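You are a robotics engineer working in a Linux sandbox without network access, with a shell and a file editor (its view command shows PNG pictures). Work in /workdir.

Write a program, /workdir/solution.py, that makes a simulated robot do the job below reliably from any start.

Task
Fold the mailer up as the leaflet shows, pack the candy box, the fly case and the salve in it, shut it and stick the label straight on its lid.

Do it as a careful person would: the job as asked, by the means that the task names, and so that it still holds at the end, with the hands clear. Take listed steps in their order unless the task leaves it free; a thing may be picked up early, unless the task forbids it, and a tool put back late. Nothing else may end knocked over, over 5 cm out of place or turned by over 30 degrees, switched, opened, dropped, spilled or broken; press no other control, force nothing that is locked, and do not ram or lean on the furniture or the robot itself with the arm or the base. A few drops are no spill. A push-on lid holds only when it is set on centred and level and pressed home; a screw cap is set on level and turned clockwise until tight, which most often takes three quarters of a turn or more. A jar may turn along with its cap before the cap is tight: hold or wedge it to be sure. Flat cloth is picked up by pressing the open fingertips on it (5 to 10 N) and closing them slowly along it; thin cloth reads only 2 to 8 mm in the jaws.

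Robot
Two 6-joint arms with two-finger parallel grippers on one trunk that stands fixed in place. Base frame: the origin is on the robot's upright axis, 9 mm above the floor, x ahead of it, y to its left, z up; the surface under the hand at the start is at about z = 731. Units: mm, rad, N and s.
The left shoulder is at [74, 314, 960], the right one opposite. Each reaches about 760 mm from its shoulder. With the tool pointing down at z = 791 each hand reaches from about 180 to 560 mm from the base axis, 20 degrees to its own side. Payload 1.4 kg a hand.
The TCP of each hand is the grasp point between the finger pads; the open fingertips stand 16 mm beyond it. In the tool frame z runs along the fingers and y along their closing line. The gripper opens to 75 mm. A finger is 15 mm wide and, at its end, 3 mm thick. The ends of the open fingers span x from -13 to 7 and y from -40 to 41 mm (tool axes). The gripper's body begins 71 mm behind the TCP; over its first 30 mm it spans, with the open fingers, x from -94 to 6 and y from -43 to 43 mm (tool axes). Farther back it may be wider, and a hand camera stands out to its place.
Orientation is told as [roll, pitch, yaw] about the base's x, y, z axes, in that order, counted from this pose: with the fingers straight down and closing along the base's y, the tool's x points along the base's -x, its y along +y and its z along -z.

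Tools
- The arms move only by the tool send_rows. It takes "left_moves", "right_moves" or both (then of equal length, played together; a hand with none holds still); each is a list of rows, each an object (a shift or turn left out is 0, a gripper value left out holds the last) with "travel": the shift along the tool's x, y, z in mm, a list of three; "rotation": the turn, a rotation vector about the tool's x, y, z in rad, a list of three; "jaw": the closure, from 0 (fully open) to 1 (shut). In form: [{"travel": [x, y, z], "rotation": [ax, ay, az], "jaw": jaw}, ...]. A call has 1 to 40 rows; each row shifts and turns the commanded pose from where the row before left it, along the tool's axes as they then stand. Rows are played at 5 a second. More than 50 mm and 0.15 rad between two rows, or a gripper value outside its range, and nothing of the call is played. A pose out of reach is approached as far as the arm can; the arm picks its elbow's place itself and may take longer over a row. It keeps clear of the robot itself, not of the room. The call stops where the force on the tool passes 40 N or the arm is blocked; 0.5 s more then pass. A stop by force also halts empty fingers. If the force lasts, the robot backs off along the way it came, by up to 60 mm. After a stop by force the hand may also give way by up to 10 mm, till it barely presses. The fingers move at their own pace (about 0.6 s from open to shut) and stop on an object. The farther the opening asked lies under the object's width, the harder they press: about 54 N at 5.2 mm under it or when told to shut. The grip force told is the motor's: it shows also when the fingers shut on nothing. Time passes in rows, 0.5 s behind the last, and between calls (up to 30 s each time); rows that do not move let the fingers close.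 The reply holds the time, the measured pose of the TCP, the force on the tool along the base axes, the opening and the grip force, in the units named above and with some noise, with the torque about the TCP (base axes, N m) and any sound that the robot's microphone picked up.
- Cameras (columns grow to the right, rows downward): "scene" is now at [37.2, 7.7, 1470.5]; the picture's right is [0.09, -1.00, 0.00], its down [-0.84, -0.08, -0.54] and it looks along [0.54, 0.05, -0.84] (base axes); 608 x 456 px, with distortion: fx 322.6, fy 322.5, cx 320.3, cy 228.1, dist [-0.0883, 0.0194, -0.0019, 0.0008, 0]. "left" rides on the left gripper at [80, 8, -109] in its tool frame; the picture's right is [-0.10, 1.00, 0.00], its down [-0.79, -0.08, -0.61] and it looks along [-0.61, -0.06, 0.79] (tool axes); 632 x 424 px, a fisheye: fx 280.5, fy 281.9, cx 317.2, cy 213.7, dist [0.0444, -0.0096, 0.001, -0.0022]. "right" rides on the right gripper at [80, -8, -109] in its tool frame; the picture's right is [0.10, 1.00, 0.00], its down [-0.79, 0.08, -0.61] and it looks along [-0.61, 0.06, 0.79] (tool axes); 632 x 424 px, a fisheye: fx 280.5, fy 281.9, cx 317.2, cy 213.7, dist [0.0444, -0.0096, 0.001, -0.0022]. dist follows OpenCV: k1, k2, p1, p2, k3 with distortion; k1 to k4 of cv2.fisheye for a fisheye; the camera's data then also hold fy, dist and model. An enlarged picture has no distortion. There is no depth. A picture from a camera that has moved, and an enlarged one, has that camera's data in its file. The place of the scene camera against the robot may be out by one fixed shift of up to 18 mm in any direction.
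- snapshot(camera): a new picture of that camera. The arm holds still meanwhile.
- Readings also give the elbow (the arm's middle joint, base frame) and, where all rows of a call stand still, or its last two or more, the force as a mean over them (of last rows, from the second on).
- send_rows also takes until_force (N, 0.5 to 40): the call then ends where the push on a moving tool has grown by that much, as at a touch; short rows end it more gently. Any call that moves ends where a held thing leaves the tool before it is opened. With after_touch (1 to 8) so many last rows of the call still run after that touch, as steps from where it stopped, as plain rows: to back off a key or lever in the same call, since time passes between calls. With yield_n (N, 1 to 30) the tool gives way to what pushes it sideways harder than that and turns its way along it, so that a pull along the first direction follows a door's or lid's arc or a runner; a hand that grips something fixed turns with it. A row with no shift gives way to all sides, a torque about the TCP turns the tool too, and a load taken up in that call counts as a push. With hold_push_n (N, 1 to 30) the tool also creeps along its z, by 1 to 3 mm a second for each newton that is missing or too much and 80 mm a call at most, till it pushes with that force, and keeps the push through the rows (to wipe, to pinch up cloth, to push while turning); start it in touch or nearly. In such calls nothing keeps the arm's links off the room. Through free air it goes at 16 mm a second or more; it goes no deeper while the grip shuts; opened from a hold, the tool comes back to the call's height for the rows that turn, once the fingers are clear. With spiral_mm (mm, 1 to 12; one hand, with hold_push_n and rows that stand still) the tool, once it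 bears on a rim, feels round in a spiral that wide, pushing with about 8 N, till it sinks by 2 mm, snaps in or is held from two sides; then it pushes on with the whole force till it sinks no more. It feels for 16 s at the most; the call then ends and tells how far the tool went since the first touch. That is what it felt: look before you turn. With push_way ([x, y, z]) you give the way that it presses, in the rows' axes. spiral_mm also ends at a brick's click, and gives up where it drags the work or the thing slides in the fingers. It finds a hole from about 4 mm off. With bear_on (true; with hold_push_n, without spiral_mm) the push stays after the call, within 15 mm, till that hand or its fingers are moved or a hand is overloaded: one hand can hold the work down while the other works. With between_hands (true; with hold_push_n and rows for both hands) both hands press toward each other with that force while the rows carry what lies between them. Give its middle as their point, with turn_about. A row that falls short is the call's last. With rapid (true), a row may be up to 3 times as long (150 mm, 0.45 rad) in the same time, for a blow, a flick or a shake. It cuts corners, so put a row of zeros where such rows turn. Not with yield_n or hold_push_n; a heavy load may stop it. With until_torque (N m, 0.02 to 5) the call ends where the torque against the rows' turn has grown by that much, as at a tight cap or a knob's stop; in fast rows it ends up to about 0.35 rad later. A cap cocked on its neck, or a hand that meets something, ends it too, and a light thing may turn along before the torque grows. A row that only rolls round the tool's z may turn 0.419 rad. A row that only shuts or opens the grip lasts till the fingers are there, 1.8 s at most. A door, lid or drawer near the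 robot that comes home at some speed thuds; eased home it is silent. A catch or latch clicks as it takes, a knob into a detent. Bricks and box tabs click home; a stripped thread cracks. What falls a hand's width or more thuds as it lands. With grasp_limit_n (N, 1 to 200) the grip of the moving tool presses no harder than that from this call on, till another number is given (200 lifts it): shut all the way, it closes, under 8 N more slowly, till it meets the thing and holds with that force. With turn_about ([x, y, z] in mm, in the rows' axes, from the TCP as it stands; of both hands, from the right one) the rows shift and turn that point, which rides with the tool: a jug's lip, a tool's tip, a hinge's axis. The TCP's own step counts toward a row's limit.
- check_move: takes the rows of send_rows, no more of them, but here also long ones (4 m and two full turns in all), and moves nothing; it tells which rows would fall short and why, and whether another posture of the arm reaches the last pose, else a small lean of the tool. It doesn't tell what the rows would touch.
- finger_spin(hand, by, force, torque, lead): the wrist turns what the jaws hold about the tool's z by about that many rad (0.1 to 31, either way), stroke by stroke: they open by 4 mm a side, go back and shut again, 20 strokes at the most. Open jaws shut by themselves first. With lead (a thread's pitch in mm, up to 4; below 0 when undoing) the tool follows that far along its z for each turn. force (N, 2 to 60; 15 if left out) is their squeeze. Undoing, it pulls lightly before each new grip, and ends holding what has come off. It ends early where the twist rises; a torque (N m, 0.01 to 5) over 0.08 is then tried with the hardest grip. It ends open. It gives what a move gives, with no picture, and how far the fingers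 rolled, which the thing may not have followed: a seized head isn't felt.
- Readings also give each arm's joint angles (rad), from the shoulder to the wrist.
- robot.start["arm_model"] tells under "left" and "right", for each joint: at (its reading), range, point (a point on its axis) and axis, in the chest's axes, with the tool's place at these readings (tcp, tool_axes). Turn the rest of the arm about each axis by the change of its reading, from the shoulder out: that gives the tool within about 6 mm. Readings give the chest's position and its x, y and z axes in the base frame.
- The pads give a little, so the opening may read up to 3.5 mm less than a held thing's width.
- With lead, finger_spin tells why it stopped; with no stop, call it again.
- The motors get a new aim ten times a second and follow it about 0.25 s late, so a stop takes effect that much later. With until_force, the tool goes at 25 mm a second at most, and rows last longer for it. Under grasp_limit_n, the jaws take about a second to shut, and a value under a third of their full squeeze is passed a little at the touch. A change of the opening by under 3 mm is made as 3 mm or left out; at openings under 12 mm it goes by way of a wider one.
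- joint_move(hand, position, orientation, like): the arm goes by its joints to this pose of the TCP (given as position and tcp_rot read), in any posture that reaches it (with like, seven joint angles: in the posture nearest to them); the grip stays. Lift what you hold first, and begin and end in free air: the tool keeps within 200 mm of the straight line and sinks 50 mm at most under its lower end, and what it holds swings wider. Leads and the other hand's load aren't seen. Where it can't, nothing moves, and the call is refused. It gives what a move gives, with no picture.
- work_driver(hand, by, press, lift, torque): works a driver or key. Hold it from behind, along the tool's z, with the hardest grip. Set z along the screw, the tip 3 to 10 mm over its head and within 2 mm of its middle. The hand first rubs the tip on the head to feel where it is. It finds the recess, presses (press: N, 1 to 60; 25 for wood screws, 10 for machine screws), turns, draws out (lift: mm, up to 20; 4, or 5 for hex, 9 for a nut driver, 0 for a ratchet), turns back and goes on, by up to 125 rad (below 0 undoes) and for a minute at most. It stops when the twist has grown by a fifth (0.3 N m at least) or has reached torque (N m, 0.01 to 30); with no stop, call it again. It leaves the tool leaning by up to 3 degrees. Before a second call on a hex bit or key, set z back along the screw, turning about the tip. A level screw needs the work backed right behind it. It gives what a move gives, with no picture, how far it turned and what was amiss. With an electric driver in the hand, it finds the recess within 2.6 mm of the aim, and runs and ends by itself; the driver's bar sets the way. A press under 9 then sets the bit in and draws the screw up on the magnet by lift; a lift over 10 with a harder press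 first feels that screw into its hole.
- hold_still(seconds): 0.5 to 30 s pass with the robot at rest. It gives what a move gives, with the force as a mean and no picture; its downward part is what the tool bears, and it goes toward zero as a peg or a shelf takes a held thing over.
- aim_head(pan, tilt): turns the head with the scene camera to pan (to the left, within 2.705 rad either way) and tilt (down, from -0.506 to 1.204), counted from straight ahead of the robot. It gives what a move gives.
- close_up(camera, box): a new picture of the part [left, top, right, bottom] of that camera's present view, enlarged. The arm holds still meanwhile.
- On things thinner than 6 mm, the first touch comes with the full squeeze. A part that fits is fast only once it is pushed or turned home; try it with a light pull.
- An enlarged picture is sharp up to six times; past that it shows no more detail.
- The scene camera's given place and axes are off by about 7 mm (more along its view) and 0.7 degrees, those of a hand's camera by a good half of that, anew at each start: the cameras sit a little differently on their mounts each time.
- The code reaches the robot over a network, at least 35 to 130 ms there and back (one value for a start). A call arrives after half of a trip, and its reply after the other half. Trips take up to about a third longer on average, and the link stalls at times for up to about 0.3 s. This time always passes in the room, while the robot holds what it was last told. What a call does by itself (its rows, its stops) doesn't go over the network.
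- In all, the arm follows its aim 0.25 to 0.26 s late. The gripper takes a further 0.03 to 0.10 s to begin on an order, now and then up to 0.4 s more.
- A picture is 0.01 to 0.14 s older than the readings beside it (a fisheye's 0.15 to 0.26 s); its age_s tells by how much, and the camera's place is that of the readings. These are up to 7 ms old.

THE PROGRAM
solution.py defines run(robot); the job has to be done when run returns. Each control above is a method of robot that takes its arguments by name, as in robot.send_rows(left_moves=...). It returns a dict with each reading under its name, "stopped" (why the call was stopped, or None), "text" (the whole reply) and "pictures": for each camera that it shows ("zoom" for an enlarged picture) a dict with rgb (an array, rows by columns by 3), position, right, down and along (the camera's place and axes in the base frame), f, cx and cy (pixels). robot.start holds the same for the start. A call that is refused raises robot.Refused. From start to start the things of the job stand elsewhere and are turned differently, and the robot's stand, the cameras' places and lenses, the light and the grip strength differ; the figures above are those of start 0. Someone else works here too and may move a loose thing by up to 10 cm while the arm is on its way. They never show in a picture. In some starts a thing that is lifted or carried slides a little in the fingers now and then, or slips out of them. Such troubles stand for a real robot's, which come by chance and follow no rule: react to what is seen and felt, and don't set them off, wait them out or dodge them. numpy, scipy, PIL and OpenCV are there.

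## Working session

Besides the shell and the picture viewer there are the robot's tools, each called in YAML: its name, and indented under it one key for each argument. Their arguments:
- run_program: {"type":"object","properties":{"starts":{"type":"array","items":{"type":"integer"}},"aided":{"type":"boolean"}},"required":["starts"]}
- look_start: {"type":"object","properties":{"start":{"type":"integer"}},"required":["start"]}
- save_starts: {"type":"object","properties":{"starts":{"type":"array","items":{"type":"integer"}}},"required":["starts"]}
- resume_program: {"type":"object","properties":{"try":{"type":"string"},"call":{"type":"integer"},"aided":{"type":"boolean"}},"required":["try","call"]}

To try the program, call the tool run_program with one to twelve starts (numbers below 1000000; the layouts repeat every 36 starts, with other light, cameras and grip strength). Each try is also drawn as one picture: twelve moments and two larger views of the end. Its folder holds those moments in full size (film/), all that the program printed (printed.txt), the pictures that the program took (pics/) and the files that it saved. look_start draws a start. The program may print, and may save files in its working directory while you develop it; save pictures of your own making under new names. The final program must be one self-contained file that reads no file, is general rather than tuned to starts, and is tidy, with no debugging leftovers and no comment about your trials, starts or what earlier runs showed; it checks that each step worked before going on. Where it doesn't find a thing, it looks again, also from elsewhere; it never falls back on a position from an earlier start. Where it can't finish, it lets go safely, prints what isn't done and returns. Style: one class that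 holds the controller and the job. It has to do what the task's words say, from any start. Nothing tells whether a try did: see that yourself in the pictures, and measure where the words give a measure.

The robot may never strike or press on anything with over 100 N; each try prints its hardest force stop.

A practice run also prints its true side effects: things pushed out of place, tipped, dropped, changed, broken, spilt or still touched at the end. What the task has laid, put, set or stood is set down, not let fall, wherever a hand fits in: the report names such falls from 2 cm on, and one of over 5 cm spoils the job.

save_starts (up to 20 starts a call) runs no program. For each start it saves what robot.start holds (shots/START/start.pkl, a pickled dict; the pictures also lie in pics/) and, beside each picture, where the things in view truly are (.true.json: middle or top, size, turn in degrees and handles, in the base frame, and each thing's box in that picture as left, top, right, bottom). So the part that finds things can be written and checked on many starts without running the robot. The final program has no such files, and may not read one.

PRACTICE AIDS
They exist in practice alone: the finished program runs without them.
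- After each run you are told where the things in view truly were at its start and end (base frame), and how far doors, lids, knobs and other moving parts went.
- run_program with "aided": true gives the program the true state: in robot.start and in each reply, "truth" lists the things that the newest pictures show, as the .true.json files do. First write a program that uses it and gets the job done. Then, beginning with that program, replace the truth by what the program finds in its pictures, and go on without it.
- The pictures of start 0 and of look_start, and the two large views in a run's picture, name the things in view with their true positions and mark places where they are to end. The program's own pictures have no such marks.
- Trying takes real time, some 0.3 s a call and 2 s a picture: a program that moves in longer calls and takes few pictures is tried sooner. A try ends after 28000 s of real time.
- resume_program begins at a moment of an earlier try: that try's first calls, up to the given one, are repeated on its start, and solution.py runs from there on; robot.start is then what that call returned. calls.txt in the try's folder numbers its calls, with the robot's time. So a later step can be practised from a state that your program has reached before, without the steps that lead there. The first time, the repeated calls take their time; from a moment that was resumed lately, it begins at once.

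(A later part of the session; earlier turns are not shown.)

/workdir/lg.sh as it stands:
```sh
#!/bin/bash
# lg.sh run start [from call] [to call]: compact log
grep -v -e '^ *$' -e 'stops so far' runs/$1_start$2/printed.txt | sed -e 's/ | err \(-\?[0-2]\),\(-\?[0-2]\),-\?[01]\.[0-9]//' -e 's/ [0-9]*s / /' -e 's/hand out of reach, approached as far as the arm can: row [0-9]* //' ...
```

```bash
cd /workdir && grep -A1 "STOP 446" runs/092_start29/printed.txt | cut -c1-900; awk '$1>=440 && $1<=454' runs/092_start29/trace.txt | cut -c1-260; ls runs/092_start29/ | head -80; sed -n 440,454p runs/092_start29/calls.txt | cut -c1-200
```

```text
  STOP 446 ['roll_side:1258', 'go:834', 'move:734', 'play:1828'] stopped in row 2 (left hand): the force on the tool passed its limit at 40 N (the readings are from after the stop); the
[453 roll_side_r] 792s B=89~89 Rfe=89~97 Rbe=89~100 Ro=85~44 Rt=62~0 Ri=75~40 | err 298,379,-4.6 tilt50 at 431,61,6
440 roll_side:6 R -1,86,61 e -1,3,-0 F 2,-1,1 w72.0 | Ro=84 Rt=78 Ri=10
441 roll_side:6 R 1,75,61 e 1,2,1 F -4,3,2 w54.0 | Ro=81 Rt=83 Ri=11
442 roll_side:6 R 1,72,53 e 1,-1,3 F 0,-0,0 w54.0 | Ro=84 Rt=90
443 roll_side:6 R 2,70,44 e 2,-4,7 F -3,2,4 w47.9 | Rbe=102 Ro=90 Rt=94 Ri=17
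444 roll_side:6 R 3,73,40 e 3,-4,10 F -4,3,3 w40.0 | Rbe=98 Rt=98 Ri=24
445 roll_side:6 R 3,81,34 e 3,-1,10 F -1,2,2 w29.5 | Rbe=93 Ri=51
447 let_go:1 L -7,32,10 e -2,1,-1 F 1,0,0 w15.1  R 5,80,37 e -1,0,-2 F 0,-1,1 w23.4 | Rfe=89 Rbe=89 Ro=88 Rt=69 Ri=86 y=62
448 withdraw:5 L -154,356,261 e -0,-1,5 F -4,-3,-3 w15.1  R -236,441,254 e 4,3,-2 F -2,-1,-3 w23.8 | Ro=86 Rt=62 Ri=77 x=222 y=-370 z=898 yaw=11 tilt=49
454 let_go:1 L -154,361,256 e -1,3,1 F 1,1,1 w29.9  R -239,441,255 e 0,3,-1 F -2,-0,-1 w38.9 | x=142 y=-280 z=59 yaw=66 tilt=106
039_look.state
071_look.state
090_slide.state
100_slide.state
113_raise_inner_l.state
126_crease_wall_-.state
139_crease_wall_1.state
161_bend_front.state
177_lift_back.state
204_bend_back.state
223_fold_ear_l_1.state
241_fold_ear_l_-.state
255_nudge_walls_l.state
274_pull_side_l.state
292_roll_side_l.state
307_crease_top_l.state
332_seat_tab_l.state
345_press_top_l_1.state
352_shift.state
365_raise_inner_r.state
385_fold_ear_r_1.state
405_fold_ear_r_-.state
412_shift.state
431_pull_side_r.state
calls.txt
film
film.png
pics
printed.txt
solution.py
trace.txt
v_039_look.pkl
v_039_look.png
v_071_look.pkl
v_071_look.png
v_090_slide.pkl
v_090_slide.png
v_100_slide.pkl
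v_100_slide.png
v_113_raise_inner_l.pkl
v_113_raise_inner_l.png
v_126_crease_wall_-.pkl
v_126_crease_wall_-.png
v_139_crease_wall_1.pkl
v_139_crease_wall_1.png
v_161_bend_front.pkl
v_161_bend_front.png
v_177_lift_back.pkl
v_177_lift_back.png
v_204_bend_back.pkl
v_204_bend_back.png
v_223_fold_ear_l_1.pkl
v_223_fold_ear_l_1.png
v_241_fold_ear_l_-.pkl
v_241_fold_ear_l_-.png
v_255_nudge_walls_l.pkl
v_255_nudge_walls_l.png
v_274_pull_side_l.pkl
v_274_pull_side_l.png
v_292_roll_side_l.pkl
v_292_roll_side_l.png
v_307_crease_top_l.pkl
v_307_crease_top_l.png
v_332_seat_tab_l.pkl
v_332_seat_tab_l.png
v_345_press_top_l_1.pkl
v_345_press_top_l_1.png
v_352_shift.pkl
v_352_shift.png
v_365_raise_inner_r.pkl
v_365_raise_inner_r.png
v_385_fold_ear_r_1.pkl
v_385_fold_ear_r_1.png
v_405_fold_ear_r_-.pkl
v_405_fold_ear_r_-.png
v_412_shift.pkl
v_412_shift.png
v_431_pull_side_r.pkl
v_431_pull_side_r.png
v_453_roll_side_r.pkl
440 780.6 s send_rows
441 781.6 s send_rows
442 782.4 s send_rows
443 783.5 s send_rows
444 784.3 s send_rows
445 785.6 s send_rows
446 786.4 s send_rows
447 787.4 s send_rows
448 790.9 s send_rows
449 791.7 s joint_move
450 792.5 s joint_move
451 792.6 s close_up
452 793.9 s close_up
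453 811.0 s close_up
454 832.8 s send_rows
```

View /workdir/runs/092_start29/film.png

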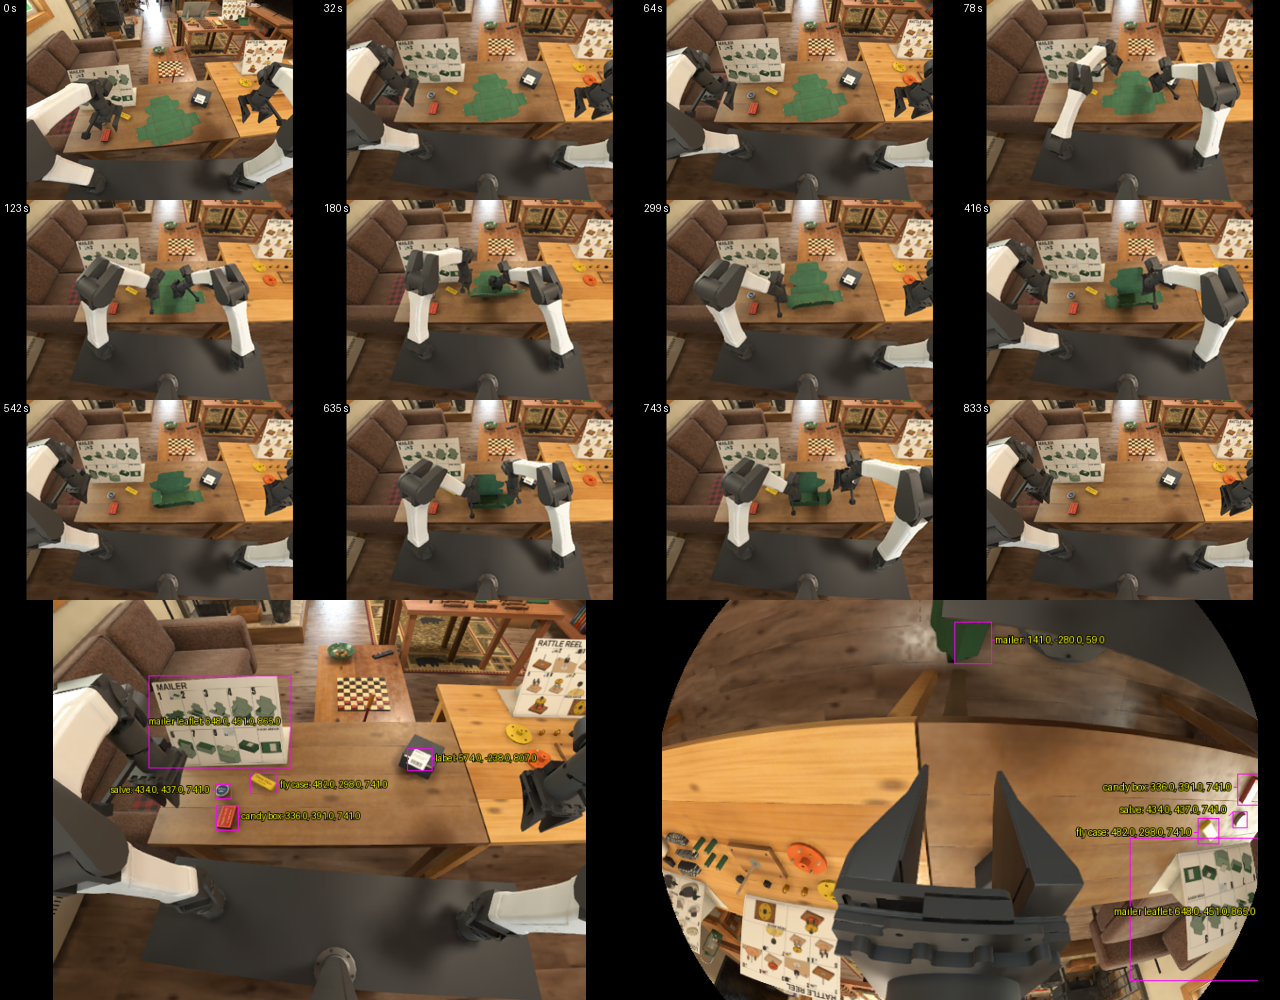

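```bash
cd /workdir && ./lg.sh 092 23 640; for s in 7 9 14 19 22 27 31 32 33 34; do echo "$s $(grep -h 'label by\|hand sees label' runs/092_start$s/printed.txt | tr '\n' ' ')"; done; cat things.py dev.py
```

```text
[655 fold_wing_r] Rfe=89~89 Rw~94 at 432,40,5
[669 fold_tuck] lid~10 tuck=56~52 Rt=91~90 at 418,34,3
[694 shut_lid] lid~93 tuck=88~81 Rw~73 at 418,39,-3
  # label by -1 0 20
[705 turn_box_2] lid=91~94 Rw~67 at 416,42,8
  # label by -1 0 10
[716 turn_box_1] at 413,46,17
  # label by -1 0 0
  # hand sees label (array([-0.6,  0.7,  4.5]), 0.7)
[740 stick_label_-_0] at 412,46,17
  # label [ -4.7 -35.7  60. ] -0.6
[768 smooth_label] at 412,46,17
The mailer is folded, packed, shut and labelled.
7   # label by 1 0 0   # hand sees label (array([-1. , -2.9,  6.2]), 0.7) 
9   # label by 1 0 0   # hand sees label (array([-0.7, -3.1,  3.5]), 0.9) 
14   # label by 1 0 0   # hand sees label (array([0.7, 0.2, 1.5]), 0.7) 
19   # label by 1 0 0   # hand sees label (array([-0.8, -0.5,  3.3]), 0.1) 
22   # label by -1 60 0   # hand sees label (array([0.5, 1.3, 1.5]), 0.4) 
27   # label by -1 15 0   # hand sees label (array([-2.6,  0.4,  4.2]), 0.3) 
31   # label by 1 0 0   # hand sees label (array([ 0.1, -0.4,  3.3]), 0.2) 
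32   # label by 1 0 0   # hand sees label (array([-0.6, -0.8,  1.7]), 0.3) 
33   # label by 1 0 0   # hand sees label (array([-0.7, -1.1,  4.6]), 0.2) 
34   # label by 1 0 0   # hand sees label (array([-0.3, -2.2,  2.3]), 0.0) 
# For each thing: the length and width of its patch, the height at which the patch's middle is seen,
# what sets its log colour apart, and the range in which the border to its surroundings may lie.
PATCHES = {
    "candy box": ((82, 52), 8, lambda r, g, b: r - np.maximum(g, b), (0.2, 1.1)),
    "fly case": ((96, 40), 8, lambda r, g, b: np.minimum(r, g) - b - np.maximum(r - g - 0.5, 0), (0.3, 1.4)),
    "salve": ((46, 44), 15, lambda r, g, b: b - np.maximum(r, g), (-0.2, 0.4)),
    "label": ((75, 60), 73.5, lambda r, g, b: np.minimum(r, b), (4.3, 5.5)),
}
# By how many mm a bright patch looks larger than it is, from close by.
BLOOM = 1.6


def top_view(pic, plane, halves, cell):
    """The picture laid on the plane z = 0 of a frame: log colours, and each cell's place in the world."""
    x, y = np.meshgrid(*[np.arange(-half, half + cell / 2, cell) for half in halves])
    places = put(plane, np.dstack([x, y, 0 * x]))
    return np.log(sample(pic["rgb"], project(pic, put(pic["T"], places))) + np.float32(8)), places


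def disc(size):
    return cv2.getStructuringElement(cv2.MORPH_ELLIPSE, (1 + 2 * round(size / 2),) * 2)


def find_patch(pic, name, plane, halves, slack=14, by_size=False):
    """The frame on the plane (x along the length) of the patch that has this thing's size at the most borders.

    With by_size, the patch's size tells its distance, and the frame may lie off the plane."""
    cell = max(max(halves) / 330, 0.5)
    size, _, tint, borders = PATCHES[name]
    view, places = top_view(pic, plane, halves, cell)
    view, hits = tint(*np.moveaxis(view, -1, 0)), []
    for border in np.linspace(*borders, 16):
        mask = cv2.morphologyEx((view > border).astype(np.uint8), cv2.MORPH_CLOSE, disc(3 / cell))
        for contour in cv2.findContours(mask, cv2.RETR_LIST, cv2.CHAIN_APPROX_SIMPLE)[0]:
            if cv2.contourArea(contour) * cell**2 < np.prod(size):
                cv2.drawContours(mask, [contour], 0, 1, -1)
        mask = cv2.morphologyEx(mask, cv2.MORPH_OPEN, disc(20 / cell))
        for contour in cv2.findContours(mask, cv2.RETR_LIST, cv2.CHAIN_APPROX_SIMPLE)[0]:
            centre, sides, angle = cv2.minAreaRect(places[contour[:, 0, 1], contour[:, 0, 0], :2].astype(np.float32))
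            full = cv2.contourArea(contour) * cell**2 > 0.72 * np.prod(sides)
            if full and np.linalg.norm(np.sort(sides)[::-1] + cell - size) < slack:
                hits.append([*centre, (angle + 90 * (sides[0] > sides[1])) % 180 - 90, (sum(sides) + 2 * (cell - BLOOM)) / sum(size)])
    groups = [[other for other in hits if np.linalg.norm(np.subtract(other, hit)[:2]) < 10] for hit in hits[::-1]]
    group = max(groups, key=len, default=[])
    if len(group) < 2:
        return None
    x, y, angle, scale = group[len(group) // 2]
    eye = inv(pic["T"])[:3, 3]
    return frame(eye + ([x, y, plane[2, 3]] - eye) / (scale if by_size else 1), turn([0, 0, 1], angle))


def find_table(pic, point):
    """A frame on the table's front edge (x into the table), which lies between the robot and a point on the table."""
    best = (-np.inf, None)
    for angle in range(-20, 21):
        plane = frame([290, point[1] + 60, point[2]], turn([0, 0, 1], angle))
        view, places = top_view(pic, plane, (160, 400), 4)
        # An edge close to the robot counts for less, as it may be that of the robot's own deck.
        weight = np.interp(places[:, 2:-2, 0], [195, 220], [0.45, 1])
        rise = (weight * np.clip(view[:, 4:, 0] - view[:, :-4, 0], -0.5, 0.5)).mean(0)
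        if rise.max() > best[0]:
            best = (rise.max(), plane @ frame([4 * (rise.argmax() - 38), 0, 0]))
    return best[1]


def find_leaflet(pic, table):
    """A frame at the right front corner of the white leaflet, which stands at the table's back."""
    wood = np.median(top_view(pic, table @ frame([150, 0, 0]), (140, 450), 8)[0], (0, 1))
    corner = np.full((56, 26), -1, np.float32)
    corner[6:, 6:] = 0.2
    corner[6:9, 6:] = corner[6:, 6:9] = 1
    best = (-np.inf, None)
    for angle in range(-18, 19, 3):
        plane = table @ frame([360, 220, 0], turn([0, 0, 1], angle))
        view, places = top_view(pic, plane, (200, 360), 4)
        r, g, b = np.moveaxis(view - wood, -1, 0)
        paper = np.clip((b - r) / 0.35, 0, 1) * np.clip((r + 0.3) / 0.25, 0, 1)
        _, score, _, (column, row) = cv2.minMaxLoc(cv2.matchTemplate(paper, corner, cv2.TM_CCORR))
        if score > best[0]:
            best = (score, frame(places[row + 6, column + 6], plane[:3, :3]))
    return best[1]


import pickle, time, base64, traceback, zlib, sys
from PIL import Image
np.set_printoptions(precision=1,suppress=True,linewidth=200)
SHORT={'mailer front wall':'F','mailer back wall':'B','mailer lid':'lid','mailer tuck flap':'tuck'}
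for _a,_b in (('left','L'),('right','R')):
    SHORT.update({f'mailer {_a} front ear':_b+'fe',f'mailer {_a} back ear':_b+'be',f'mailer {_a} outer wall':_b+'o',f'mailer {_a} wall top':_b+'t',f'mailer {_a} inner wall':_b+'i',f'mailer {_a} lid wing':_b+'w'})
LONG={'F':'front','B':'back','lid':'lid','tuck':'tuck',**{a+k:b+' '+v for a,b in (('L','left'),('R','right')) for k,v in dict(fe='front ear',be='back ear',w='wing',o='outer',t='top',i='inner').items()}}
class Quit(Exception): pass
class Count:
    def __init__(s,robot,n): s.r=robot; s.n=n; s.start=s.last=robot.start; s.Refused=robot.Refused
    def __getattr__(s,k):
        def f(**kw):
            s.n+=1
            try: s.last=getattr(s.r,k)(**kw)
            except s.Refused as e: print('  REFUSED',s.n,k,str(e)[:200]); raise
            if s.last.get('stopped'): print('  STOP',s.n,[f.name+':%d'%f.lineno for f in traceback.extract_stack()[-6:-2]],s.last['stopped'][:120])
            for l in s.last.get('text','').split('\n') if k in('send_rows','hold_still','joint_move') else ():
                if not l.startswith(('left_','right_','left joints','right joints','clock','chest','head','stopped','truth','stops so')): print('  !',s.n,l[:200])
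            return s.last
        return f
class Dev(Packer):
    def note(s,*a): print('  #',*a)
    def save(s,name):
        d={k:v for k,v in s.__dict__.items() if k not in('robot','pic')}
        d['state']={k:v for k,v in s.state.items() if k!='pictures'}
        d['scene']={k:v for k,v in s.scene.items() if k not in('green',)}; d['scene']['rgb']=np.zeros((456,608,0),np.uint8); d['n']=s.robot.n
        pickle.dump(d,open('%03d_%s.state'%(s.robot.n,name),'wb'))
    def look(s,*a):
        s.pic=Packer.look(s,*a); s.truth={t['name']:t for t in s.robot.last.get('truth',[])}; return s.pic
    def keep(s,tag,**more):
        p={k:v for k,v in s.pic.items() if k not in('green','rgb')}; name='v_%03d_%s'%(s.robot.n,tag)
        Image.fromarray(s.pic['rgb']).save(name+'.png'); pickle.dump(dict(pic=p,truth=s.truth,**more),open(name+'.pkl','wb'))
    def tell(s,est=True):
        old=s.__dict__.setdefault('told',{}); out=[]; m=s.truth.get('mailer')
        for k,v in SHORT.items():
            e=s.folds[LONG[v]]; t=s.truth[k]['now'] if k in s.truth else None
            if t is None:
                if est and abs(e-old.get(v+'e',0))>6: out.append('%s~%.0f'%(v,e)); old[v+'e']=e
            elif abs(t-old.get(v,0))>1.5 or (est and abs(e-t)>9): out.append('%s=%.0f'%(v,t)+est*('~%.0f'%e)); old[v]=t; old[v+'e']=e
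        if m:
            T=frame([*m['centre'][:2],0],turn(UP,m['yaw']+90))
            if not hasattr(s,'W'): s.W=s.box@inv(T)
            D=inv(s.W@T)@s.box; out.append('| err %.0f,%.0f,%.1f'%(*D[:2,3],heading(D))+(' tilt%.0f'%m['tilt'])*(m['tilt']>1))
        return ' '.join(out)+est*(' at %.0f,%.0f,%.0f'%(*s.box[:2,3],heading(s.box)))
    def survey(s,expected):
        before=dict(box=s.box,folds=dict(s.folds),expected=expected,locked=set(s.locked)); tag=s.__dict__.pop('tag','look') if sys._getframe(1).f_code.co_name!='pack' else 'mid'
        try: Packer.survey(s,expected)
        finally:
            s.keep(tag,before=before,box=s.box,folds=s.folds); print('[%d %s] %.0fs'%(s.robot.n,tag,s.robot.last.get('clock',s.state['clock'])),s.tell())
        s.save(tag)
        if tag in STOP_AT: raise Quit(tag)
    def attempt(s,expected,step,*a):
        s.tag=step.__name__+''.join('_'+str(x)[0] for x in a if not isinstance(x,np.ndarray)); Packer.attempt(s,expected,step,*a)
    def see(s,tag,r=130,at=(20,0,50)):
        s.look(put(s.box,at),r); s.keep(tag,box=s.box,work=s.work,tool=s.tool("right")); print('  <%d %s>'%(s.robot.n,tag),s.tell(False))
    def hand_view(s,h):
        s.pic=Packer.hand_view(s,h); s.keep('hand_'+h[0],tool=s.tool(h),feeder=s.feeder,box=s.box); return s.pic
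    def cam(s,h,tag):
        Image.fromarray(s.robot.snapshot(camera=h)['pictures'][h]['rgb']).save('v_%03d_%s.png'%(s.robot.n,tag))
    def rep(s,h,tag='',off=(0,0,16)):
        m=np.array([1,SIDE[h],1]); f=lambda v:','.join('%.0f'%x for x in v*m); t=put(inv(s.work)@s.tool(h),off)
        return ' '.join([tag+h[0].upper(),f(t),'e',f(t-put(inv(s.work)@s.goal[h],off)),'F',f(np.array(s.state[h+'_wrist_force'])),'w%.1f'%s.state[h+'_gripper_width']])
    def play(s,plan,*a,**k):
        Packer.play(s,plan,*a,**k)
        f=sys._getframe()
        while f.f_code.co_name in('play','move','go','come','sweep','bend','press','hold'): f=f.f_back
        t={t['name']:t for t in s.state.get('truth',[])}; old=s.__dict__.setdefault('told2',{}); new={v:t[k]['now'] for k,v in SHORT.items() if k in t}
        if 'mailer' in t: new.update(zip(('x','y','z','yaw','tilt'),(*t['mailer']['centre'],t['mailer']['yaw']+90,t['mailer']['tilt'])))
        new={k:v for k,v in new.items() if abs(v-old.get(k,0))>1.4}; old.update(new)
        open('trace.txt','a').write('%d %s:%d %s | %s\n'%(s.robot.n,f.f_code.co_name,f.f_lineno-f.f_code.co_firstlineno,'  '.join(s.rep(h) for h in plan),' '.join('%s=%.0f'%kv for kv in new.items())))
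STOP_AT=()
def run(robot):
    if STATE:
        j=Dev(Count(robot,0)) if 'arm_model' in robot.start else Dev.__new__(Dev)
        j.__dict__.update(min((pickle.loads(zlib.decompress(base64.b64decode(x))) for x in STATE),key=lambda d:abs(d['state']['clock']-robot.start['clock'])+np.abs(np.subtract(d['state']['left_position'],robot.start['left_position'])).sum())); j.robot=Count(robot,j.n)
    else: j=Dev(Count(robot,0))
    try: exp(j)
    except Exception as e: print('EXC',repr(e),[(f.name,f.lineno) for f in traceback.extract_tb(e.__traceback__)][1:])
    print(' '*3000)
def exp(j): j.do_job()
```

```bash
cd /workdir && awk '$1>=716 && $1<=741' runs/092_start23/trace.txt | cut -c1-160; grep -n "!\|STOP" runs/092_start23/printed.txt | tail -8 | cut -c1-200
```

```text
719 stick_label:3 R -0,461,143 e 0,1,-1 F -4,-3,0 w29.9 | 
721 stick_label:9 R -4,464,81 e -0,3,-0 F 1,-0,2 w29.9 | 
722 settle:9 R -4,461,82 e 0,-0,1 F 3,2,-2 w29.9 | 
723 stick_label:11 R 21,441,78 e -2,-2,-1 F -3,-1,2 w29.9 | 
724 settle:9 R 23,443,79 e 0,-0,-0 F -5,-3,1 w29.9 | 
725 stick_label:13 R 22,441,84 e -1,-2,1 F -3,-2,-1 w29.9 | 
726 stick_label:15 R 23,443,89 e -1,-0,6 F 2,3,-0 w0.3 | 
727 stick_label:16 R 41,430,161 e -1,-1,-2 F 3,3,-3 w0.3 | 
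728 lay_label:8 R -16,-2,76 e -2,0,-5 F -1,3,-0 w0.3 | 
729 lay_label:9 L 11,81,51 e 1,1,1 F -3,1,1 w0.0 | 
730 lay_label:10 R -15,-2,43 e -0,-0,-2 F -0,-0,2 w0.3 | 
731 settle:9 R -14,-2,45 e 1,0,0 F 1,-0,-1 w0.3 | 
732 lay_label:12 R -28,-0,3 e -2,2,-2 F 0,-0,2 w0.3 | 
733 dab:1 L 18,-3,14 e 3,2,1 F -2,1,1 w0.0 | 
734 dab:2 L 15,-1,5 e 0,4,2 F -2,3,12 w0.0 | 
735 lay_label:15 R -24,1,10 e -2,3,-4 F 0,1,-3 w20.3 | 
736 lay_label:16 R -61,-0,15 e -2,2,-1 F 1,-1,-5 w20.3 | 
737 lay_label:17 R -62,-1,59 e -0,1,-1 F -1,-1,-3 w20.3 | 
738 lay_label:18 L 4,55,63 e -1,-0,-2 F 4,-2,-2 w0.0 | 
739 withdraw:5 L -58,411,166 e 1,2,-1 F 1,-0,-0 w0.0  R -299,353,164 e -2,-1,-3 F -2,-2,-2 w20.3 | 
22:  ! 309 the right forearm leant on something, up to 5 N
25:  STOP 347 ['seat_tab:1288', 'go:834', 'move:734', 'play:1828'] stopped in row 4 (left hand): the held thing left the tool; the commanded pose is now the measured one
26:  ! 349 heard: click
36:  STOP 493 ['seat_tab:1285', 'go:834', 'move:734', 'play:1828'] stopped in row 4 (right hand): the held thing left the tool; the commanded pose is now the measured one
37:  STOP 496 ['seat_tab:1288', 'go:834', 'move:734', 'play:1828'] stopped in row 4 (right hand): the held thing left the tool; the commanded pose is now the measured one
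38:  ! 498 heard: click
```

```bash
cd /workdir && cat base.py card.py vis.py track.py
```

```text
import re
from contextlib import suppress
from functools import partial
from itertools import product

import numpy as np
import cv2
from scipy.optimize import least_squares
from scipy.spatial import cKDTree
from scipy.spatial.transform import Rotation as Rot

DOWN = np.diag([-1.0, 1.0, -1.0])
HANDS = ("left", "right")
TIP = 16.0


def unit(v):
    v = np.asarray(v, float)
    return v / np.linalg.norm(v, axis=-1, keepdims=True)


def turn(axis, degrees):
    return cv2.Rodrigues(unit(axis) * np.radians(degrees))[0]


def frame(place=(0, 0, 0), axes=None):
    T = np.eye(4)
    T[:3, 3] = place
    if axes is not None:
        T[:3, :3] = axes
    return T


def small(x):
    """The frame for a shift and a rotation vector."""
    return frame(x[:3], cv2.Rodrigues(np.array(x[3:6], float))[0])


def rotvec(R):
    return Rot.from_matrix(R[:3, :3]).as_rotvec()


def inv(T):
    return frame(-T[:3, :3].T @ T[:3, 3], T[:3, :3].T)


def put(T, points):
    return np.asarray(points, float) @ T[:3, :3].T + T[:3, 3]


def about(point, axis, degrees):
    R = turn(axis, degrees)
    return frame(np.asarray(point, float) - R @ point, R)


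def between(A, B, t):
    R = cv2.Rodrigues(rotvec(A[:3, :3].T @ B[:3, :3]) * t)[0]
    return frame(A[:3, 3] + t * (B[:3, 3] - A[:3, 3]), A[:3, :3] @ R)


def camera_frame(pic):
    return frame(pic["position"], Rot.from_matrix(np.array([pic["right"], pic["down"], pic["along"]]).T).as_matrix())


def project(pic, points):
    """Pixels of points that are given in the camera's frame."""
    x, y, z = np.moveaxis(np.asarray(points, float), -1, 0)
    k = pic.get("dist")
    if pic.get("model") == "fisheye":
        r = np.maximum(np.hypot(x, y), 1e-9)
        a = np.minimum(np.arctan2(r, z), 1.5)
        s = a * (1 + k[0] * a**2 + k[1] * a**4 + k[2] * a**6 + k[3] * a**8) / r
        u, v = x * s, y * s
    else:
        u, v = x / np.maximum(z, 1.0), y / np.maximum(z, 1.0)
        if k is not None:
            q = u * u + v * v
            s = 1 + k[0] * q + k[1] * q * q + k[4] * q**3
            u, v = (u * s + 2 * k[2] * u * v + k[3] * (q + 2 * u * u),
                    v * s + k[2] * (q + 2 * v * v) + 2 * k[3] * u * v)
    return np.stack([pic["cx"] + pic["f"] * u, pic["cy"] + pic.get("fy", pic["f"]) * v], -1)


def rays(pic, pixels):
    """Unit rays in the camera's frame through pixels."""
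    p = np.asarray(pixels, float).reshape(-1, 1, 2)
    K = np.array([[pic["f"], 0, pic["cx"]], [0, pic.get("fy", pic["f"]), pic["cy"]], [0, 0, 1]])
    k = np.array(pic.get("dist", np.zeros(5)), float)
    undo = cv2.fisheye.undistortPoints if pic.get("model") == "fisheye" else cv2.undistortPoints
    return unit(np.c_[undo(p, K, k)[:, 0], np.ones(len(p))])


def sample(image, pixels):
    p = np.asarray(pixels, np.float32)
    out = cv2.remap(image, p.reshape(-1, p.shape[-2], 2), None, cv2.INTER_LINEAR)
    return out.reshape(p.shape[:-1] + image.shape[2:])


JOINTS = [0, 1, 3, 4, 5, 6]
STRAIGHTEST_ELBOW = 0.5


def arm_model(start, hand):
    m = start["arm_model"][hand]
    chest = np.array(start["chest position"])
    limits = np.array(m["range"])[JOINTS]
    limits[2, 0] = STRAIGHTEST_ELBOW
    return dict(error=np.zeros((5, 6)), at=np.array(m["at"])[JOINTS], range=limits,
                point=np.array(m["point"])[JOINTS] + chest, axis=unit(np.array(m["axis"])[JOINTS]),
                tool=frame(m["tcp"] + chest, Rot.from_matrix(np.array(m["tool_axes"]).T).as_matrix()))


def forward(arm, q):
    """The tool's frame, its Jacobian and the joints' places."""
    T = np.eye(4)
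    axes, points = [], []
    for p, a, angle in zip(arm["point"], arm["axis"], q - arm["at"]):
        axes.append(T[:3, :3] @ a)
        points.append(put(T, p))
        R = cv2.Rodrigues(a * angle)[0]
        T = T @ frame(p - R @ p, R)
    T = T @ arm["tool"]
    axes, points = np.array(axes), np.array(points)
    return T, np.vstack([np.cross(axes, T[:3, 3] - points).T, axes.T]), points


def weight_torques(T, J, points):
    """About what the arm's own weight puts on each joint, in N m."""
    masses = [(1, 1.5, points[1:3].mean(0)), (2, 1.0, points[2:4].mean(0)), (3, 0.45, points[4]),
              (4, 0.4, points[5]), (5, 0.7, put(T, [-40, 0, -90]))]
    torques = np.zeros(6)
    for last, mass, centre in masses:
        lever = centre - points
        torques[:last + 1] += 0.0098 * mass * (J[4] * lever[:, 0] - J[3] * lever[:, 1])[:last + 1]
    return torques


FLEX = np.array([1.5, 1.0, 1.5, 5, 5, 5]) / 1000
PLAY = 0.003


def true_tool(arm, q, push=None, error=None):
    """Where the tool really is at the motor angles q: base, joint zeros, sag and play corrected."""
    e = arm["error"] if error is None else error
    T, J, points = forward(arm, q)
    g = weight_torques(T, J, points)
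    q = q + e[1] + e[2] * g + e[3] * np.tanh(g / 0.1)
    if push is not None:
        load = -J[:3].T @ push / 1000
        q = q + FLEX * load + PLAY * (np.tanh((g + load) / 0.1) - np.tanh(g / 0.1))
    return small(e[0]) @ forward(arm, q)[0]


def inverse(arm, goal, q):
    """Joint angles near q for a tool frame, and by how much they miss it. Short of reach, the tool leans."""
    weight = np.array([1, 1, 1, 30, 30, 30.0])
    low, high = arm["range"].T
    for _ in range(40):
        T, J, _ = forward(arm, q)
        miss = weight * np.r_[goal[:3, 3] - T[:3, 3], cv2.Rodrigues(goal[:3, :3] @ T[:3, :3].T)[0].ravel()]
        J = J * weight[:, None]
        for _ in range(2):
            step = np.linalg.solve(J.T @ J + 2 * np.eye(6), J.T @ miss)
            J = J * np.where(step > 0, q < high, q > low)
        q = np.clip(q + step * min(1, 0.4 / (np.abs(step).max() + 1e-9)), low, high)
        if np.abs(step).max() < 0.001:
            break
    return q, float(np.linalg.norm(miss))


def string(a, b, radius, count):
    return np.c_[np.linspace(a, b, count), np.full(count, radius)]


HAND_BALLS = np.vstack([string([-44, 0, -100], [-44, 0, -166], 33, 4), string([-10, 0, -118], [65, 0, -118], 8, 6),
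                        [[86, 0, -118, 20]], string([-3, 0, 8], [-8, 0, -60], 9, 6), string([-3, 0, 8], [-78, 0, -62], 9, 8)]
                       + [string([x, -33, -78], [x, 33, -78], 13, 4) for x in (-4, -30, -58, -84)])


def arm_balls(arm, q):
    """Balls (x, y, z, radius) that fill the hand, the wrist and the forearm."""
    T, J, points = forward(arm, q)
    hub = put(T, [-44, 0, -166])
    out = unit(points[4] - hub)
    balls = np.vstack([np.c_[put(T, HAND_BALLS[:, :3]), HAND_BALLS[:, 3]], string(points[2], points[3], 45, 7),
                       string(hub + 40 * out, hub + 72 * out, 36, 2), string(points[3], hub + 40 * out, 38, 3)])
    balls[:, :3] = put(true_tool(arm, q) @ inv(T), balls[:, :3])
    return balls


def ball_gap(a, b):
    return float((np.linalg.norm(a[:, None, :3] - b[None, :, :3], axis=2) - a[:, None, 3] - b[None, :, 3]).min())
def across(x, angle):
    """The fold about a crease that runs across the mailer at x."""
    return about([x, 0, 0], [0, -np.sign(x), 0], angle)


def alongside(y, angle):
    """The fold about a crease that runs along the mailer at y."""
    return about([0, y, 0], [np.sign(y), 0, 0], angle)


def both_halves(half):
    return half + [(x, -y) for x, y in half[::-1] if y]


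# The blank's panels in its own frame (x toward the lid, y to the left): parent, fold, crease and outline.
PANELS = {
    "base": (None, None, 0, both_halves([(-51.5, 93.3), (51.5, 93.3)])),
    "front": ("base", across, -51.5, both_halves([(-98.5, 0), (-100.5, 6.5), (-104.5, 10), (-109, 11.3), (-109, 90), (-51.5, 90)])),
    "back": ("base", across, 51.5, both_halves([(51.5, 90), (109.6, 90)])),
    "lid": ("back", across, 109.6, both_halves([(109.6, 82.2), (209.1, 82.2)])),
    "tuck": ("lid", across, 209.1, both_halves([(209.1, 76.7), (241, 76.7), (248.5, 75.2), (255, 71), (259.3, 64.5), (260.8, 56.7)])),
}
for side, s in (("left", 1), ("right", -1)):
    for name, parent, crease, outline in [
            ("front ear", "front", 90, [(-107, 90), (-105.5, 113), (-91.5, 136.5), (-58.5, 136.5), (-55, 133), (-55, 90)]),
            ("back ear", "back", 90, [(55, 90), (55, 133), (58.5, 136.5), (91.5, 136.5), (105.5, 113), (107, 90)]),
            ("wing", "lid", 82.2, [(111.5, 82.2), (116, 94.5), (124, 106), (133, 115), (146, 125), (156, 130), (185.5, 130), (202, 82.2)]),
            ("outer", "base", 93.3, [(-52.5, 93.3), (-52.5, 151.3), (52.5, 151.3), (52.5, 93.3)]),
            ("top", side + " outer", 151.3, [(-48.5, 151.3), (-48.5, 158.2), (48.5, 158.2), (48.5, 151.3)]),
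            ("inner", side + " top", 158.2, [(-48.5, 158.2), (-45, 213.5), (45, 213.5), (48.5, 158.2)])]:
        PANELS[side + " " + name] = (parent, alongside, s * crease, [(x, s * y) for x, y in outline[::s]])


def panel_frames(folds):
    """Where the folds (degrees by panel) have taken each panel from its place in the flat blank."""
    frames = {}
    for name, (parent, fold, crease, _) in PANELS.items():
        frames[name] = frames[parent] @ fold(crease, folds.get(name, 0.0)) if parent else np.eye(4)
    return frames
HALF_OUTLINE = [(-98.5, 0), (-100.5, 6.5), (-104.5, 10), (-109, 11.3), (-109, 90), (-107, 92), (-105.5, 113),
                (-91.5, 136.5), (-58.5, 136.5), (-55, 133), (-52.5, 135), (-52.5, 151.3), (-48.5, 152), (-45, 213.5),
                (45, 213.5), (48.5, 152), (52.5, 151.3), (52.5, 135), (55, 133), (58.5, 136.5), (91.5, 136.5),
                (105.5, 113), (107, 92), (111.5, 82.2), (116, 94.5), (124, 106), (133, 115), (146, 125), (156, 130),
                (185.5, 130), (202, 82.2), (209.1, 82.2), (209.5, 76.7), (241, 76.7), (248.5, 75.2), (255, 71),
                (259.3, 64.5), (260.8, 56.7)]
OUTLINE = np.array(HALF_OUTLINE + [(x, -y) for x, y in HALF_OUTLINE[:0:-1]], float)


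def along_edges(polygon, spacing=5.0):
    """Points on the longer edges of a clockwise polygon, with their outward normals."""
    points, normals = [], []
    for a, b in zip(polygon, np.roll(polygon, -1, 0)):
        length = np.linalg.norm(b - a)
        n = int((length - 2) / spacing)
        for t in (np.arange(n) + 1) / (n + 1):
            points.append([*(a + t * (b - a)), 0])
            normals.append([(a[1] - b[1]) / length, (b[0] - a[0]) / length, 0])
    return np.array(points), np.array(normals)


def greenness(pic):
    if "green" not in pic:
        rgb = cv2.GaussianBlur(pic["rgb"].astype(np.float32), (0, 0), 0.7)
        pic["green"] = (rgb[..., 1] - rgb[..., 0]) / (rgb[..., 1] + rgb[..., 0] + 20)
    return pic["green"]


def find_edges(pic, T, points, normals, reach):
    """Where green gives way to wood near the projected points: pixels, normals, which were found."""
    P = put(T, points)
    p = project(pic, P)
    t = unit(project(pic, put(T, points + np.cross(normals, [0, 0, 1]))) - p + 1e-9)
    n = np.c_[t[:, 1], -t[:, 0]]
    n *= np.sign(np.sum(n * (project(pic, put(T, points + normals)) - p), 1))[:, None]
    s = np.arange(-reach - 3, reach + 3.1, 0.5)
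    g = sample(greenness(pic), p[:, None] + s[:, None] * n[:, None])
    inside, outside = g[:, :-12], g[:, 12:]
    score = (g[:, 4:-8] - g[:, 8:-4]) * (inside > 0.06) * (outside < -0.025)
    k = np.argmax(score * (1 - 0.3 * np.abs(s[6:-6]) / reach), 1)
    i = np.arange(len(p))
    window = g[i[:, None], k[:, None] + np.arange(13)]
    share = (window - window[:, -1:]) / np.maximum(window[:, :1] - window[:, -1:], 1e-3)
    offset = s[k] + 0.5 * (np.clip(share, 0, 1).sum(1) - 0.5)
    return p + offset[:, None] * n, n, (score[i, k] > 0.05) & (unit(P)[:, 2] > 0.45)


def fit_outline(pic, T, reaches=(25, 15, 8, 4, 3)):
    """The flat blank's frame in the camera's, from a guess T; also how many edge points agree."""
    points, normals = along_edges(OUTLINE)
    points[:, 2] = np.where(np.sum((inv(T)[:3, 3] - points) * normals, 1) > 0, 0.0, 1.5)
    x = np.zeros(6)
    for reach in reaches:
        q, n, ok = find_edges(pic, small(x) @ T, points, normals, reach)

        def miss(x):
            d = np.sum((project(pic, put(small(x) @ T, points[ok])) - q[ok]) * n[ok], 1)
            return np.r_[d, x[:3] / 15, x[3:] / 0.08]
        fit = least_squares(miss, x, loss="cauchy", f_scale=reach / 4, x_scale=[1, 1, 1, .005, .005, .005])
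        x = fit.x
    return small(x) @ T, int(np.sum(np.abs(fit.fun[:-6]) < 1)), int(ok.sum())


def match_outline(pic, T, yaws, span):
    """A rough frame of the flat blank in the plane z = 0 of the frame T, as the camera has it."""
    cell = 5.0
    ticks = np.arange(-span - 300, span + 301, cell)
    x, y = np.meshgrid(ticks, ticks)
    P = put(T, np.dstack([x, y, 0 * x]))
    g = sample(greenness(pic), project(pic, P)) * (unit(P)[..., 2] > 0.5)
    seen = (g > 0.08).astype(np.float32) - (g < -0.04)
    best = (-np.inf, None)
    for yaw in yaws:
        R = turn([0, 0, 1], yaw)
        shape = np.zeros((121, 121), np.float32)
        cv2.fillPoly(shape, [np.round(OUTLINE @ R[:2, :2].T / cell + 60).astype(np.int32)], 1)
        shape = 2 * shape - cv2.dilate(shape, np.ones((13, 13)))
        _, score, _, (i, j) = cv2.minMaxLoc(cv2.matchTemplate(seen, shape, cv2.TM_CCORR))
        if score > best[0]:
            best = (score, frame([i * cell - span, j * cell - span, 0], R))
    return T @ best[1]


def find_fingertips(pics, guesses):
    """The pixels of the two open fingertips: the top ends of what looks alike in all of a hand's pictures."""
    greens = np.array([greenness(pic) for pic in pics])
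    tint = greens.std(0) + np.abs(greens - np.median(greens[:, 360:400, 280:360], (1, 2), keepdims=True)).mean(0)
    du, dv = np.meshgrid(np.arange(-30, 30, 0.25), np.arange(-25, 45, 0.25))
    tips = []
    for u, v in project(pics[0], guesses):
        patch = sample(tint, np.dstack([u + du, v + dv]))
        dark = patch < (np.percentile(patch[-60:], 15) + np.median(patch[:100, 80:160])) / 2
        _, labels, stats, _ = cv2.connectedComponentsWithStats(dark.astype(np.uint8))
        finger = labels == 1 + np.argmax(stats[1:, 4])
        top = dv[finger].min()
        tips.append([u + du[finger & (dv < top + 2.5)].mean(), v + top])
    return np.array(tips)
NAMES = list(PANELS)
PARENTS = [NAMES.index(p[0]) if p[0] else -1 for p in PANELS.values()]
TWISTS = [(p[1](p[2], 90) - p[1](p[2], -90)) / 2 if p[0] else (about([0, 0, 0], [0, 0, 1], 90) - about([0, 0, 0], [0, 0, 1], -90)) / 2
          for p in PANELS.values()]


def chart_blank():
    """A map of the panels in mm cells, and points on their outlines: place, outward normal, panel, panel beyond."""
    chart, rims = np.full((600, 600), -1, np.int8), []
    for k, panel in enumerate(PANELS.values()):
        cv2.fillPoly(chart, [np.round(np.add(panel[3], 299.5)).astype(np.int32)], k)
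    for k, panel in enumerate(PANELS.values()):
        for point, normal in zip(*along_edges(np.array(panel[3], float), 6)):
            beyond = chart[tuple((point + 2 * normal + 300).astype(int)[1::-1])]
            joined = beyond >= 0 and (PARENTS[beyond] == k or PARENTS[k] == beyond)
            rims.append((point, normal, k, beyond if joined else -1))
    return chart, *map(np.array, zip(*rims))


CHART, RIM, RIM_NORMAL, RIM_PANEL, RIM_BEYOND = chart_blank()
CARRIES = np.eye(len(NAMES), dtype=bool)
for k, parent in reversed(list(enumerate(PARENTS))[1:]):
    CARRIES[parent] |= CARRIES[k]


def shape_frames(shapes):
    """The panels' frames for rows of (heading, the folds in the order of NAMES, x, y)."""
    angles = np.radians(shapes)[:, :, None, None]
    frames = np.empty((len(shapes), len(NAMES), 4, 4))
    for k, (parent, K) in enumerate(zip(PARENTS, TWISTS)):
        frames[:, k] = np.eye(4) + np.sin(angles[:, k]) * K + (1 - np.cos(angles[:, k])) * (K @ K)
        if k:
            frames[:, k] = frames[:, parent] @ frames[:, k]
        else:
            frames[:, 0, :2, 3] = shapes[:, -2:]
    return frames


def rim_pixels(pic, T, shapes, which, hide=True):
    """Where the camera sees these rim points of each shape: pixels, outward normals, and which are in sight."""
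    F = (T @ shape_frames(shapes)).astype(np.float32)
    eyes = -np.einsum("nkji,nkj->nki", F[..., :3, :3], F[..., :3, 3])
    faces = np.sign(eyes[..., 2])
    panel, beyond = RIM_PANEL[which], RIM_BEYOND[which]
    own, face = F[:, panel, :3], faces[:, panel, None]
    P = np.einsum("npij,pj->npi", own[..., :3], RIM[which]) + own[..., 3]
    out = face * np.cross(unit(P), np.einsum("npij,pj->npi", own[..., :3], np.cross([0, 0, 1], RIM_NORMAL[which])))
    P = (P + 1.5 * np.where(beyond[:, None] < 0, face * own[..., 2], unit(out))).astype(np.float32)
    bent = np.abs(shapes[:, np.maximum(panel, beyond)]) > 45
    seen = np.linalg.norm(out, axis=2) * np.where(beyond < 0, 1, np.where(faces[:, beyond] != faces[:, panel], 0.5, 0.3 * bent))
    for k in range(len(NAMES) * hide):
        ray = P @ F[:, k, :3, :3]
        share = -eyes[:, k, None, 2] / (ray[..., 2] + 1e-6)
        cell = np.clip(eyes[:, k, None, :2] + share[..., None] * ray[..., :2] + 300, 0, 599).astype(int)
        seen *= (CHART[cell[..., 1], cell[..., 0]] != k) | (share > 0.999) | (panel == k) | (beyond == k)
    return project(pic, P), unit(out[..., :2]), seen


def silhouettes(pic, T, shapes, size):
    """The masks, of this smaller size, that these shapes fill in the picture."""
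    masks = np.zeros((len(shapes), *size), np.uint8)
    for F, panel in zip((T @ shape_frames(shapes)).swapaxes(0, 1), PANELS.values()):
        corners = project(pic, np.einsum("nij,pj->npi", F[:, :3, :2], panel[3]) + F[:, None, :3, 3])
        for mask, polygon in zip(masks, (corners + 0.5) * size[0] / len(pic["rgb"]) - 0.5):
            cv2.fillPoly(mask, [np.round(8 * polygon).astype(np.int32)], 1, shift=3)
    return masks


def edge_maps(pic):
    """For 16 outward directions, how much each pixel looks like the end of a green face."""
    def slopes(image):
        image = cv2.GaussianBlur(image, (0, 0), 0.9)
        return cv2.cartToPolar(*[cv2.Sobel(image, -1, *d) / 8 for d in ((1, 0), (0, 1))])
    green = np.clip((greenness(pic) + 0.03) / 0.17, 0, 1)
    fall, rise = slopes(green)
    shade, lighter = slopes(np.log(pic["rgb"][..., 1] + np.float32(15)))
    shade = 0.6 * cv2.erode(green, np.ones((3, 3))) * shade**2 / (shade**2 + 0.04**2)
    return np.array([3 * fall * np.maximum(-np.cos(rise - way), 0)**6 + shade * np.cos(lighter - way)**6
                     for way in np.arange(16, dtype=np.float32) * np.float32(np.pi / 8)])


def look_up(maps, pixels, normals):
    ways = np.round(np.arctan2(normals[..., 1], normals[..., 0]) * 8 / np.pi).astype(int) % 16
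    u, v = np.moveaxis(np.clip(pixels + 0.5, 0, [maps.shape[2] - 1, maps.shape[1] - 1]).astype(int), -1, 0)
    return maps[ways, v, u]


def fit_shape(pic, T, guess, spreads, shift=40, swing=12):
    """The mailer's shape that suits the picture best, each fold within its spread of the guess.

    Gives the score of its edges and its silhouette, the shape, and the share of its edges that were found."""
    scale = pic["f"] / T[2, 3]
    green = cv2.resize(np.clip(greenness(pic) / 0.04, -1, 1), None, fx=0.5 / scale, fy=0.5 / scale, interpolation=cv2.INTER_AREA)
    sharp = edge_maps(pic)
    width = 1 + 2 * round(1.5 * scale)
    bare = cv2.erode((greenness(pic) < -0.05).astype(np.float32), np.ones((2 * width + 1, 2 * width + 1)))
    soft = np.array([cv2.blur(cv2.dilate(m, np.ones((width, width))) - 0.2 - 0.5 * bare, (width, width)) for m in sharp])
    soft[:, [0, -1]] = soft[:, :, [0, -1]] = 0
    everything = np.ones(len(RIM), bool)
    shape = guess.copy()

    def place(which, shift, swing):
        shapes = np.tile(shape, (2 * (swing // 2) + 1, 1))
        shapes[:, 0] += np.linspace(-swing, swing, len(shapes))
        moves = np.array(list(product(np.arange(-shift, shift + 1, max(shift / 65, 2.5)), repeat=2)))
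        best = []
        for turned in shapes:
            three = np.tile(turned, (3, 1))
            three[1:, -2:] += np.eye(2)
            p, n, seen = rim_pixels(pic, T, three, which)
            shown = seen[0] > 0
            fits = look_up(soft, p[0, shown] + np.tensordot(moves, (p[1:] - p[0])[:, shown], 1), n[0, shown]) @ seen[0, shown]
            turned[-2:] += moves[fits.argmax()]
            best.append(fits.max())
        return shapes[np.argmax(best)]

    def scores(shapes, which):
        p, n, seen = rim_pixels(pic, T, shapes, which)
        return (look_up(soft, p, n) * seen).sum(1) + np.tensordot(silhouettes(pic, T, shapes, green.shape), green) / 30

    def swivel(k, which):
        reach = np.ptp(RIM[which], axis=0)[int(PANELS[NAMES[k]][1] is alongside)] + 20
        angles = np.arange(max(guess[k] - spreads[k], -25), min(guess[k] + spreads[k], 165), 170 / reach)
        shapes = np.tile(shape, (len(angles) + 1, 1))
        shapes[1:, k] = angles
        return shapes[np.argmax(scores(shapes, which) - 2 * np.abs(shapes[:, k] - guess[k]) / spreads[k])]

    def refine(which, reach):
        p, n, seen = (a[0] for a in rim_pixels(pic, T, shape[None], everything))
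        offsets = np.arange(-reach * scale, reach * scale + 0.1, 0.5)
        profile = cv2.blur(look_up(sharp, p[:, None] + offsets[:, None] * n[:, None], n[:, None]), (3, 1))
        peak = np.argmax(profile * (1 - 0.4 * (offsets / offsets[0])**2), 1)
        weight = np.minimum(profile[np.arange(len(p)), peak], 0.7)
        found = (seen > 0) & (weight > 0.2)
        target = p[found] + offsets[peak[found], None] * n[found]
        moved = rim_pixels(pic, T, np.vstack([shape, shape + 0.05 * np.eye(len(shape))]), found, hide=False)[0]
        miss = np.sum((moved - target) * n[found], 2) / scale
        J = np.clip((miss[1:] - miss[0]) / 0.05, -6, 6)
        w = (seen * weight)[found] / (1 + (3 * miss[0] / reach)**2)
        prior = np.r_[0, (3 / spreads[1:])**2, 0, 0]
        step = np.linalg.solve(J * w @ J.T + np.diag(prior + 0.02), prior * (guess - shape) - J * w @ miss[0])
        return shape + step, seen @ found, seen.sum()

    unsure = spreads > 30
    known = ~CARRIES[unsure].any(0)
    shape = place(known[RIM_PANEL], shift, swing)
    for k in np.flatnonzero(spreads > 5):
        unsure[k] = False
        known = ~CARRIES[unsure].any(0)
        shape = swivel(k, (CARRIES[k] & known)[RIM_PANEL])
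    shape = refine(everything, 4)[0]
    shape = place(everything, 10, 2)
    for k in np.flatnonzero(spreads > 5):
        shape = swivel(k, CARRIES[k][RIM_PANEL])
    for reach in (4, 3, 2, 2):
        shape, found, seen = refine(everything, reach)
    return scores(shape[None], everything)[0], shape, found / seen
```

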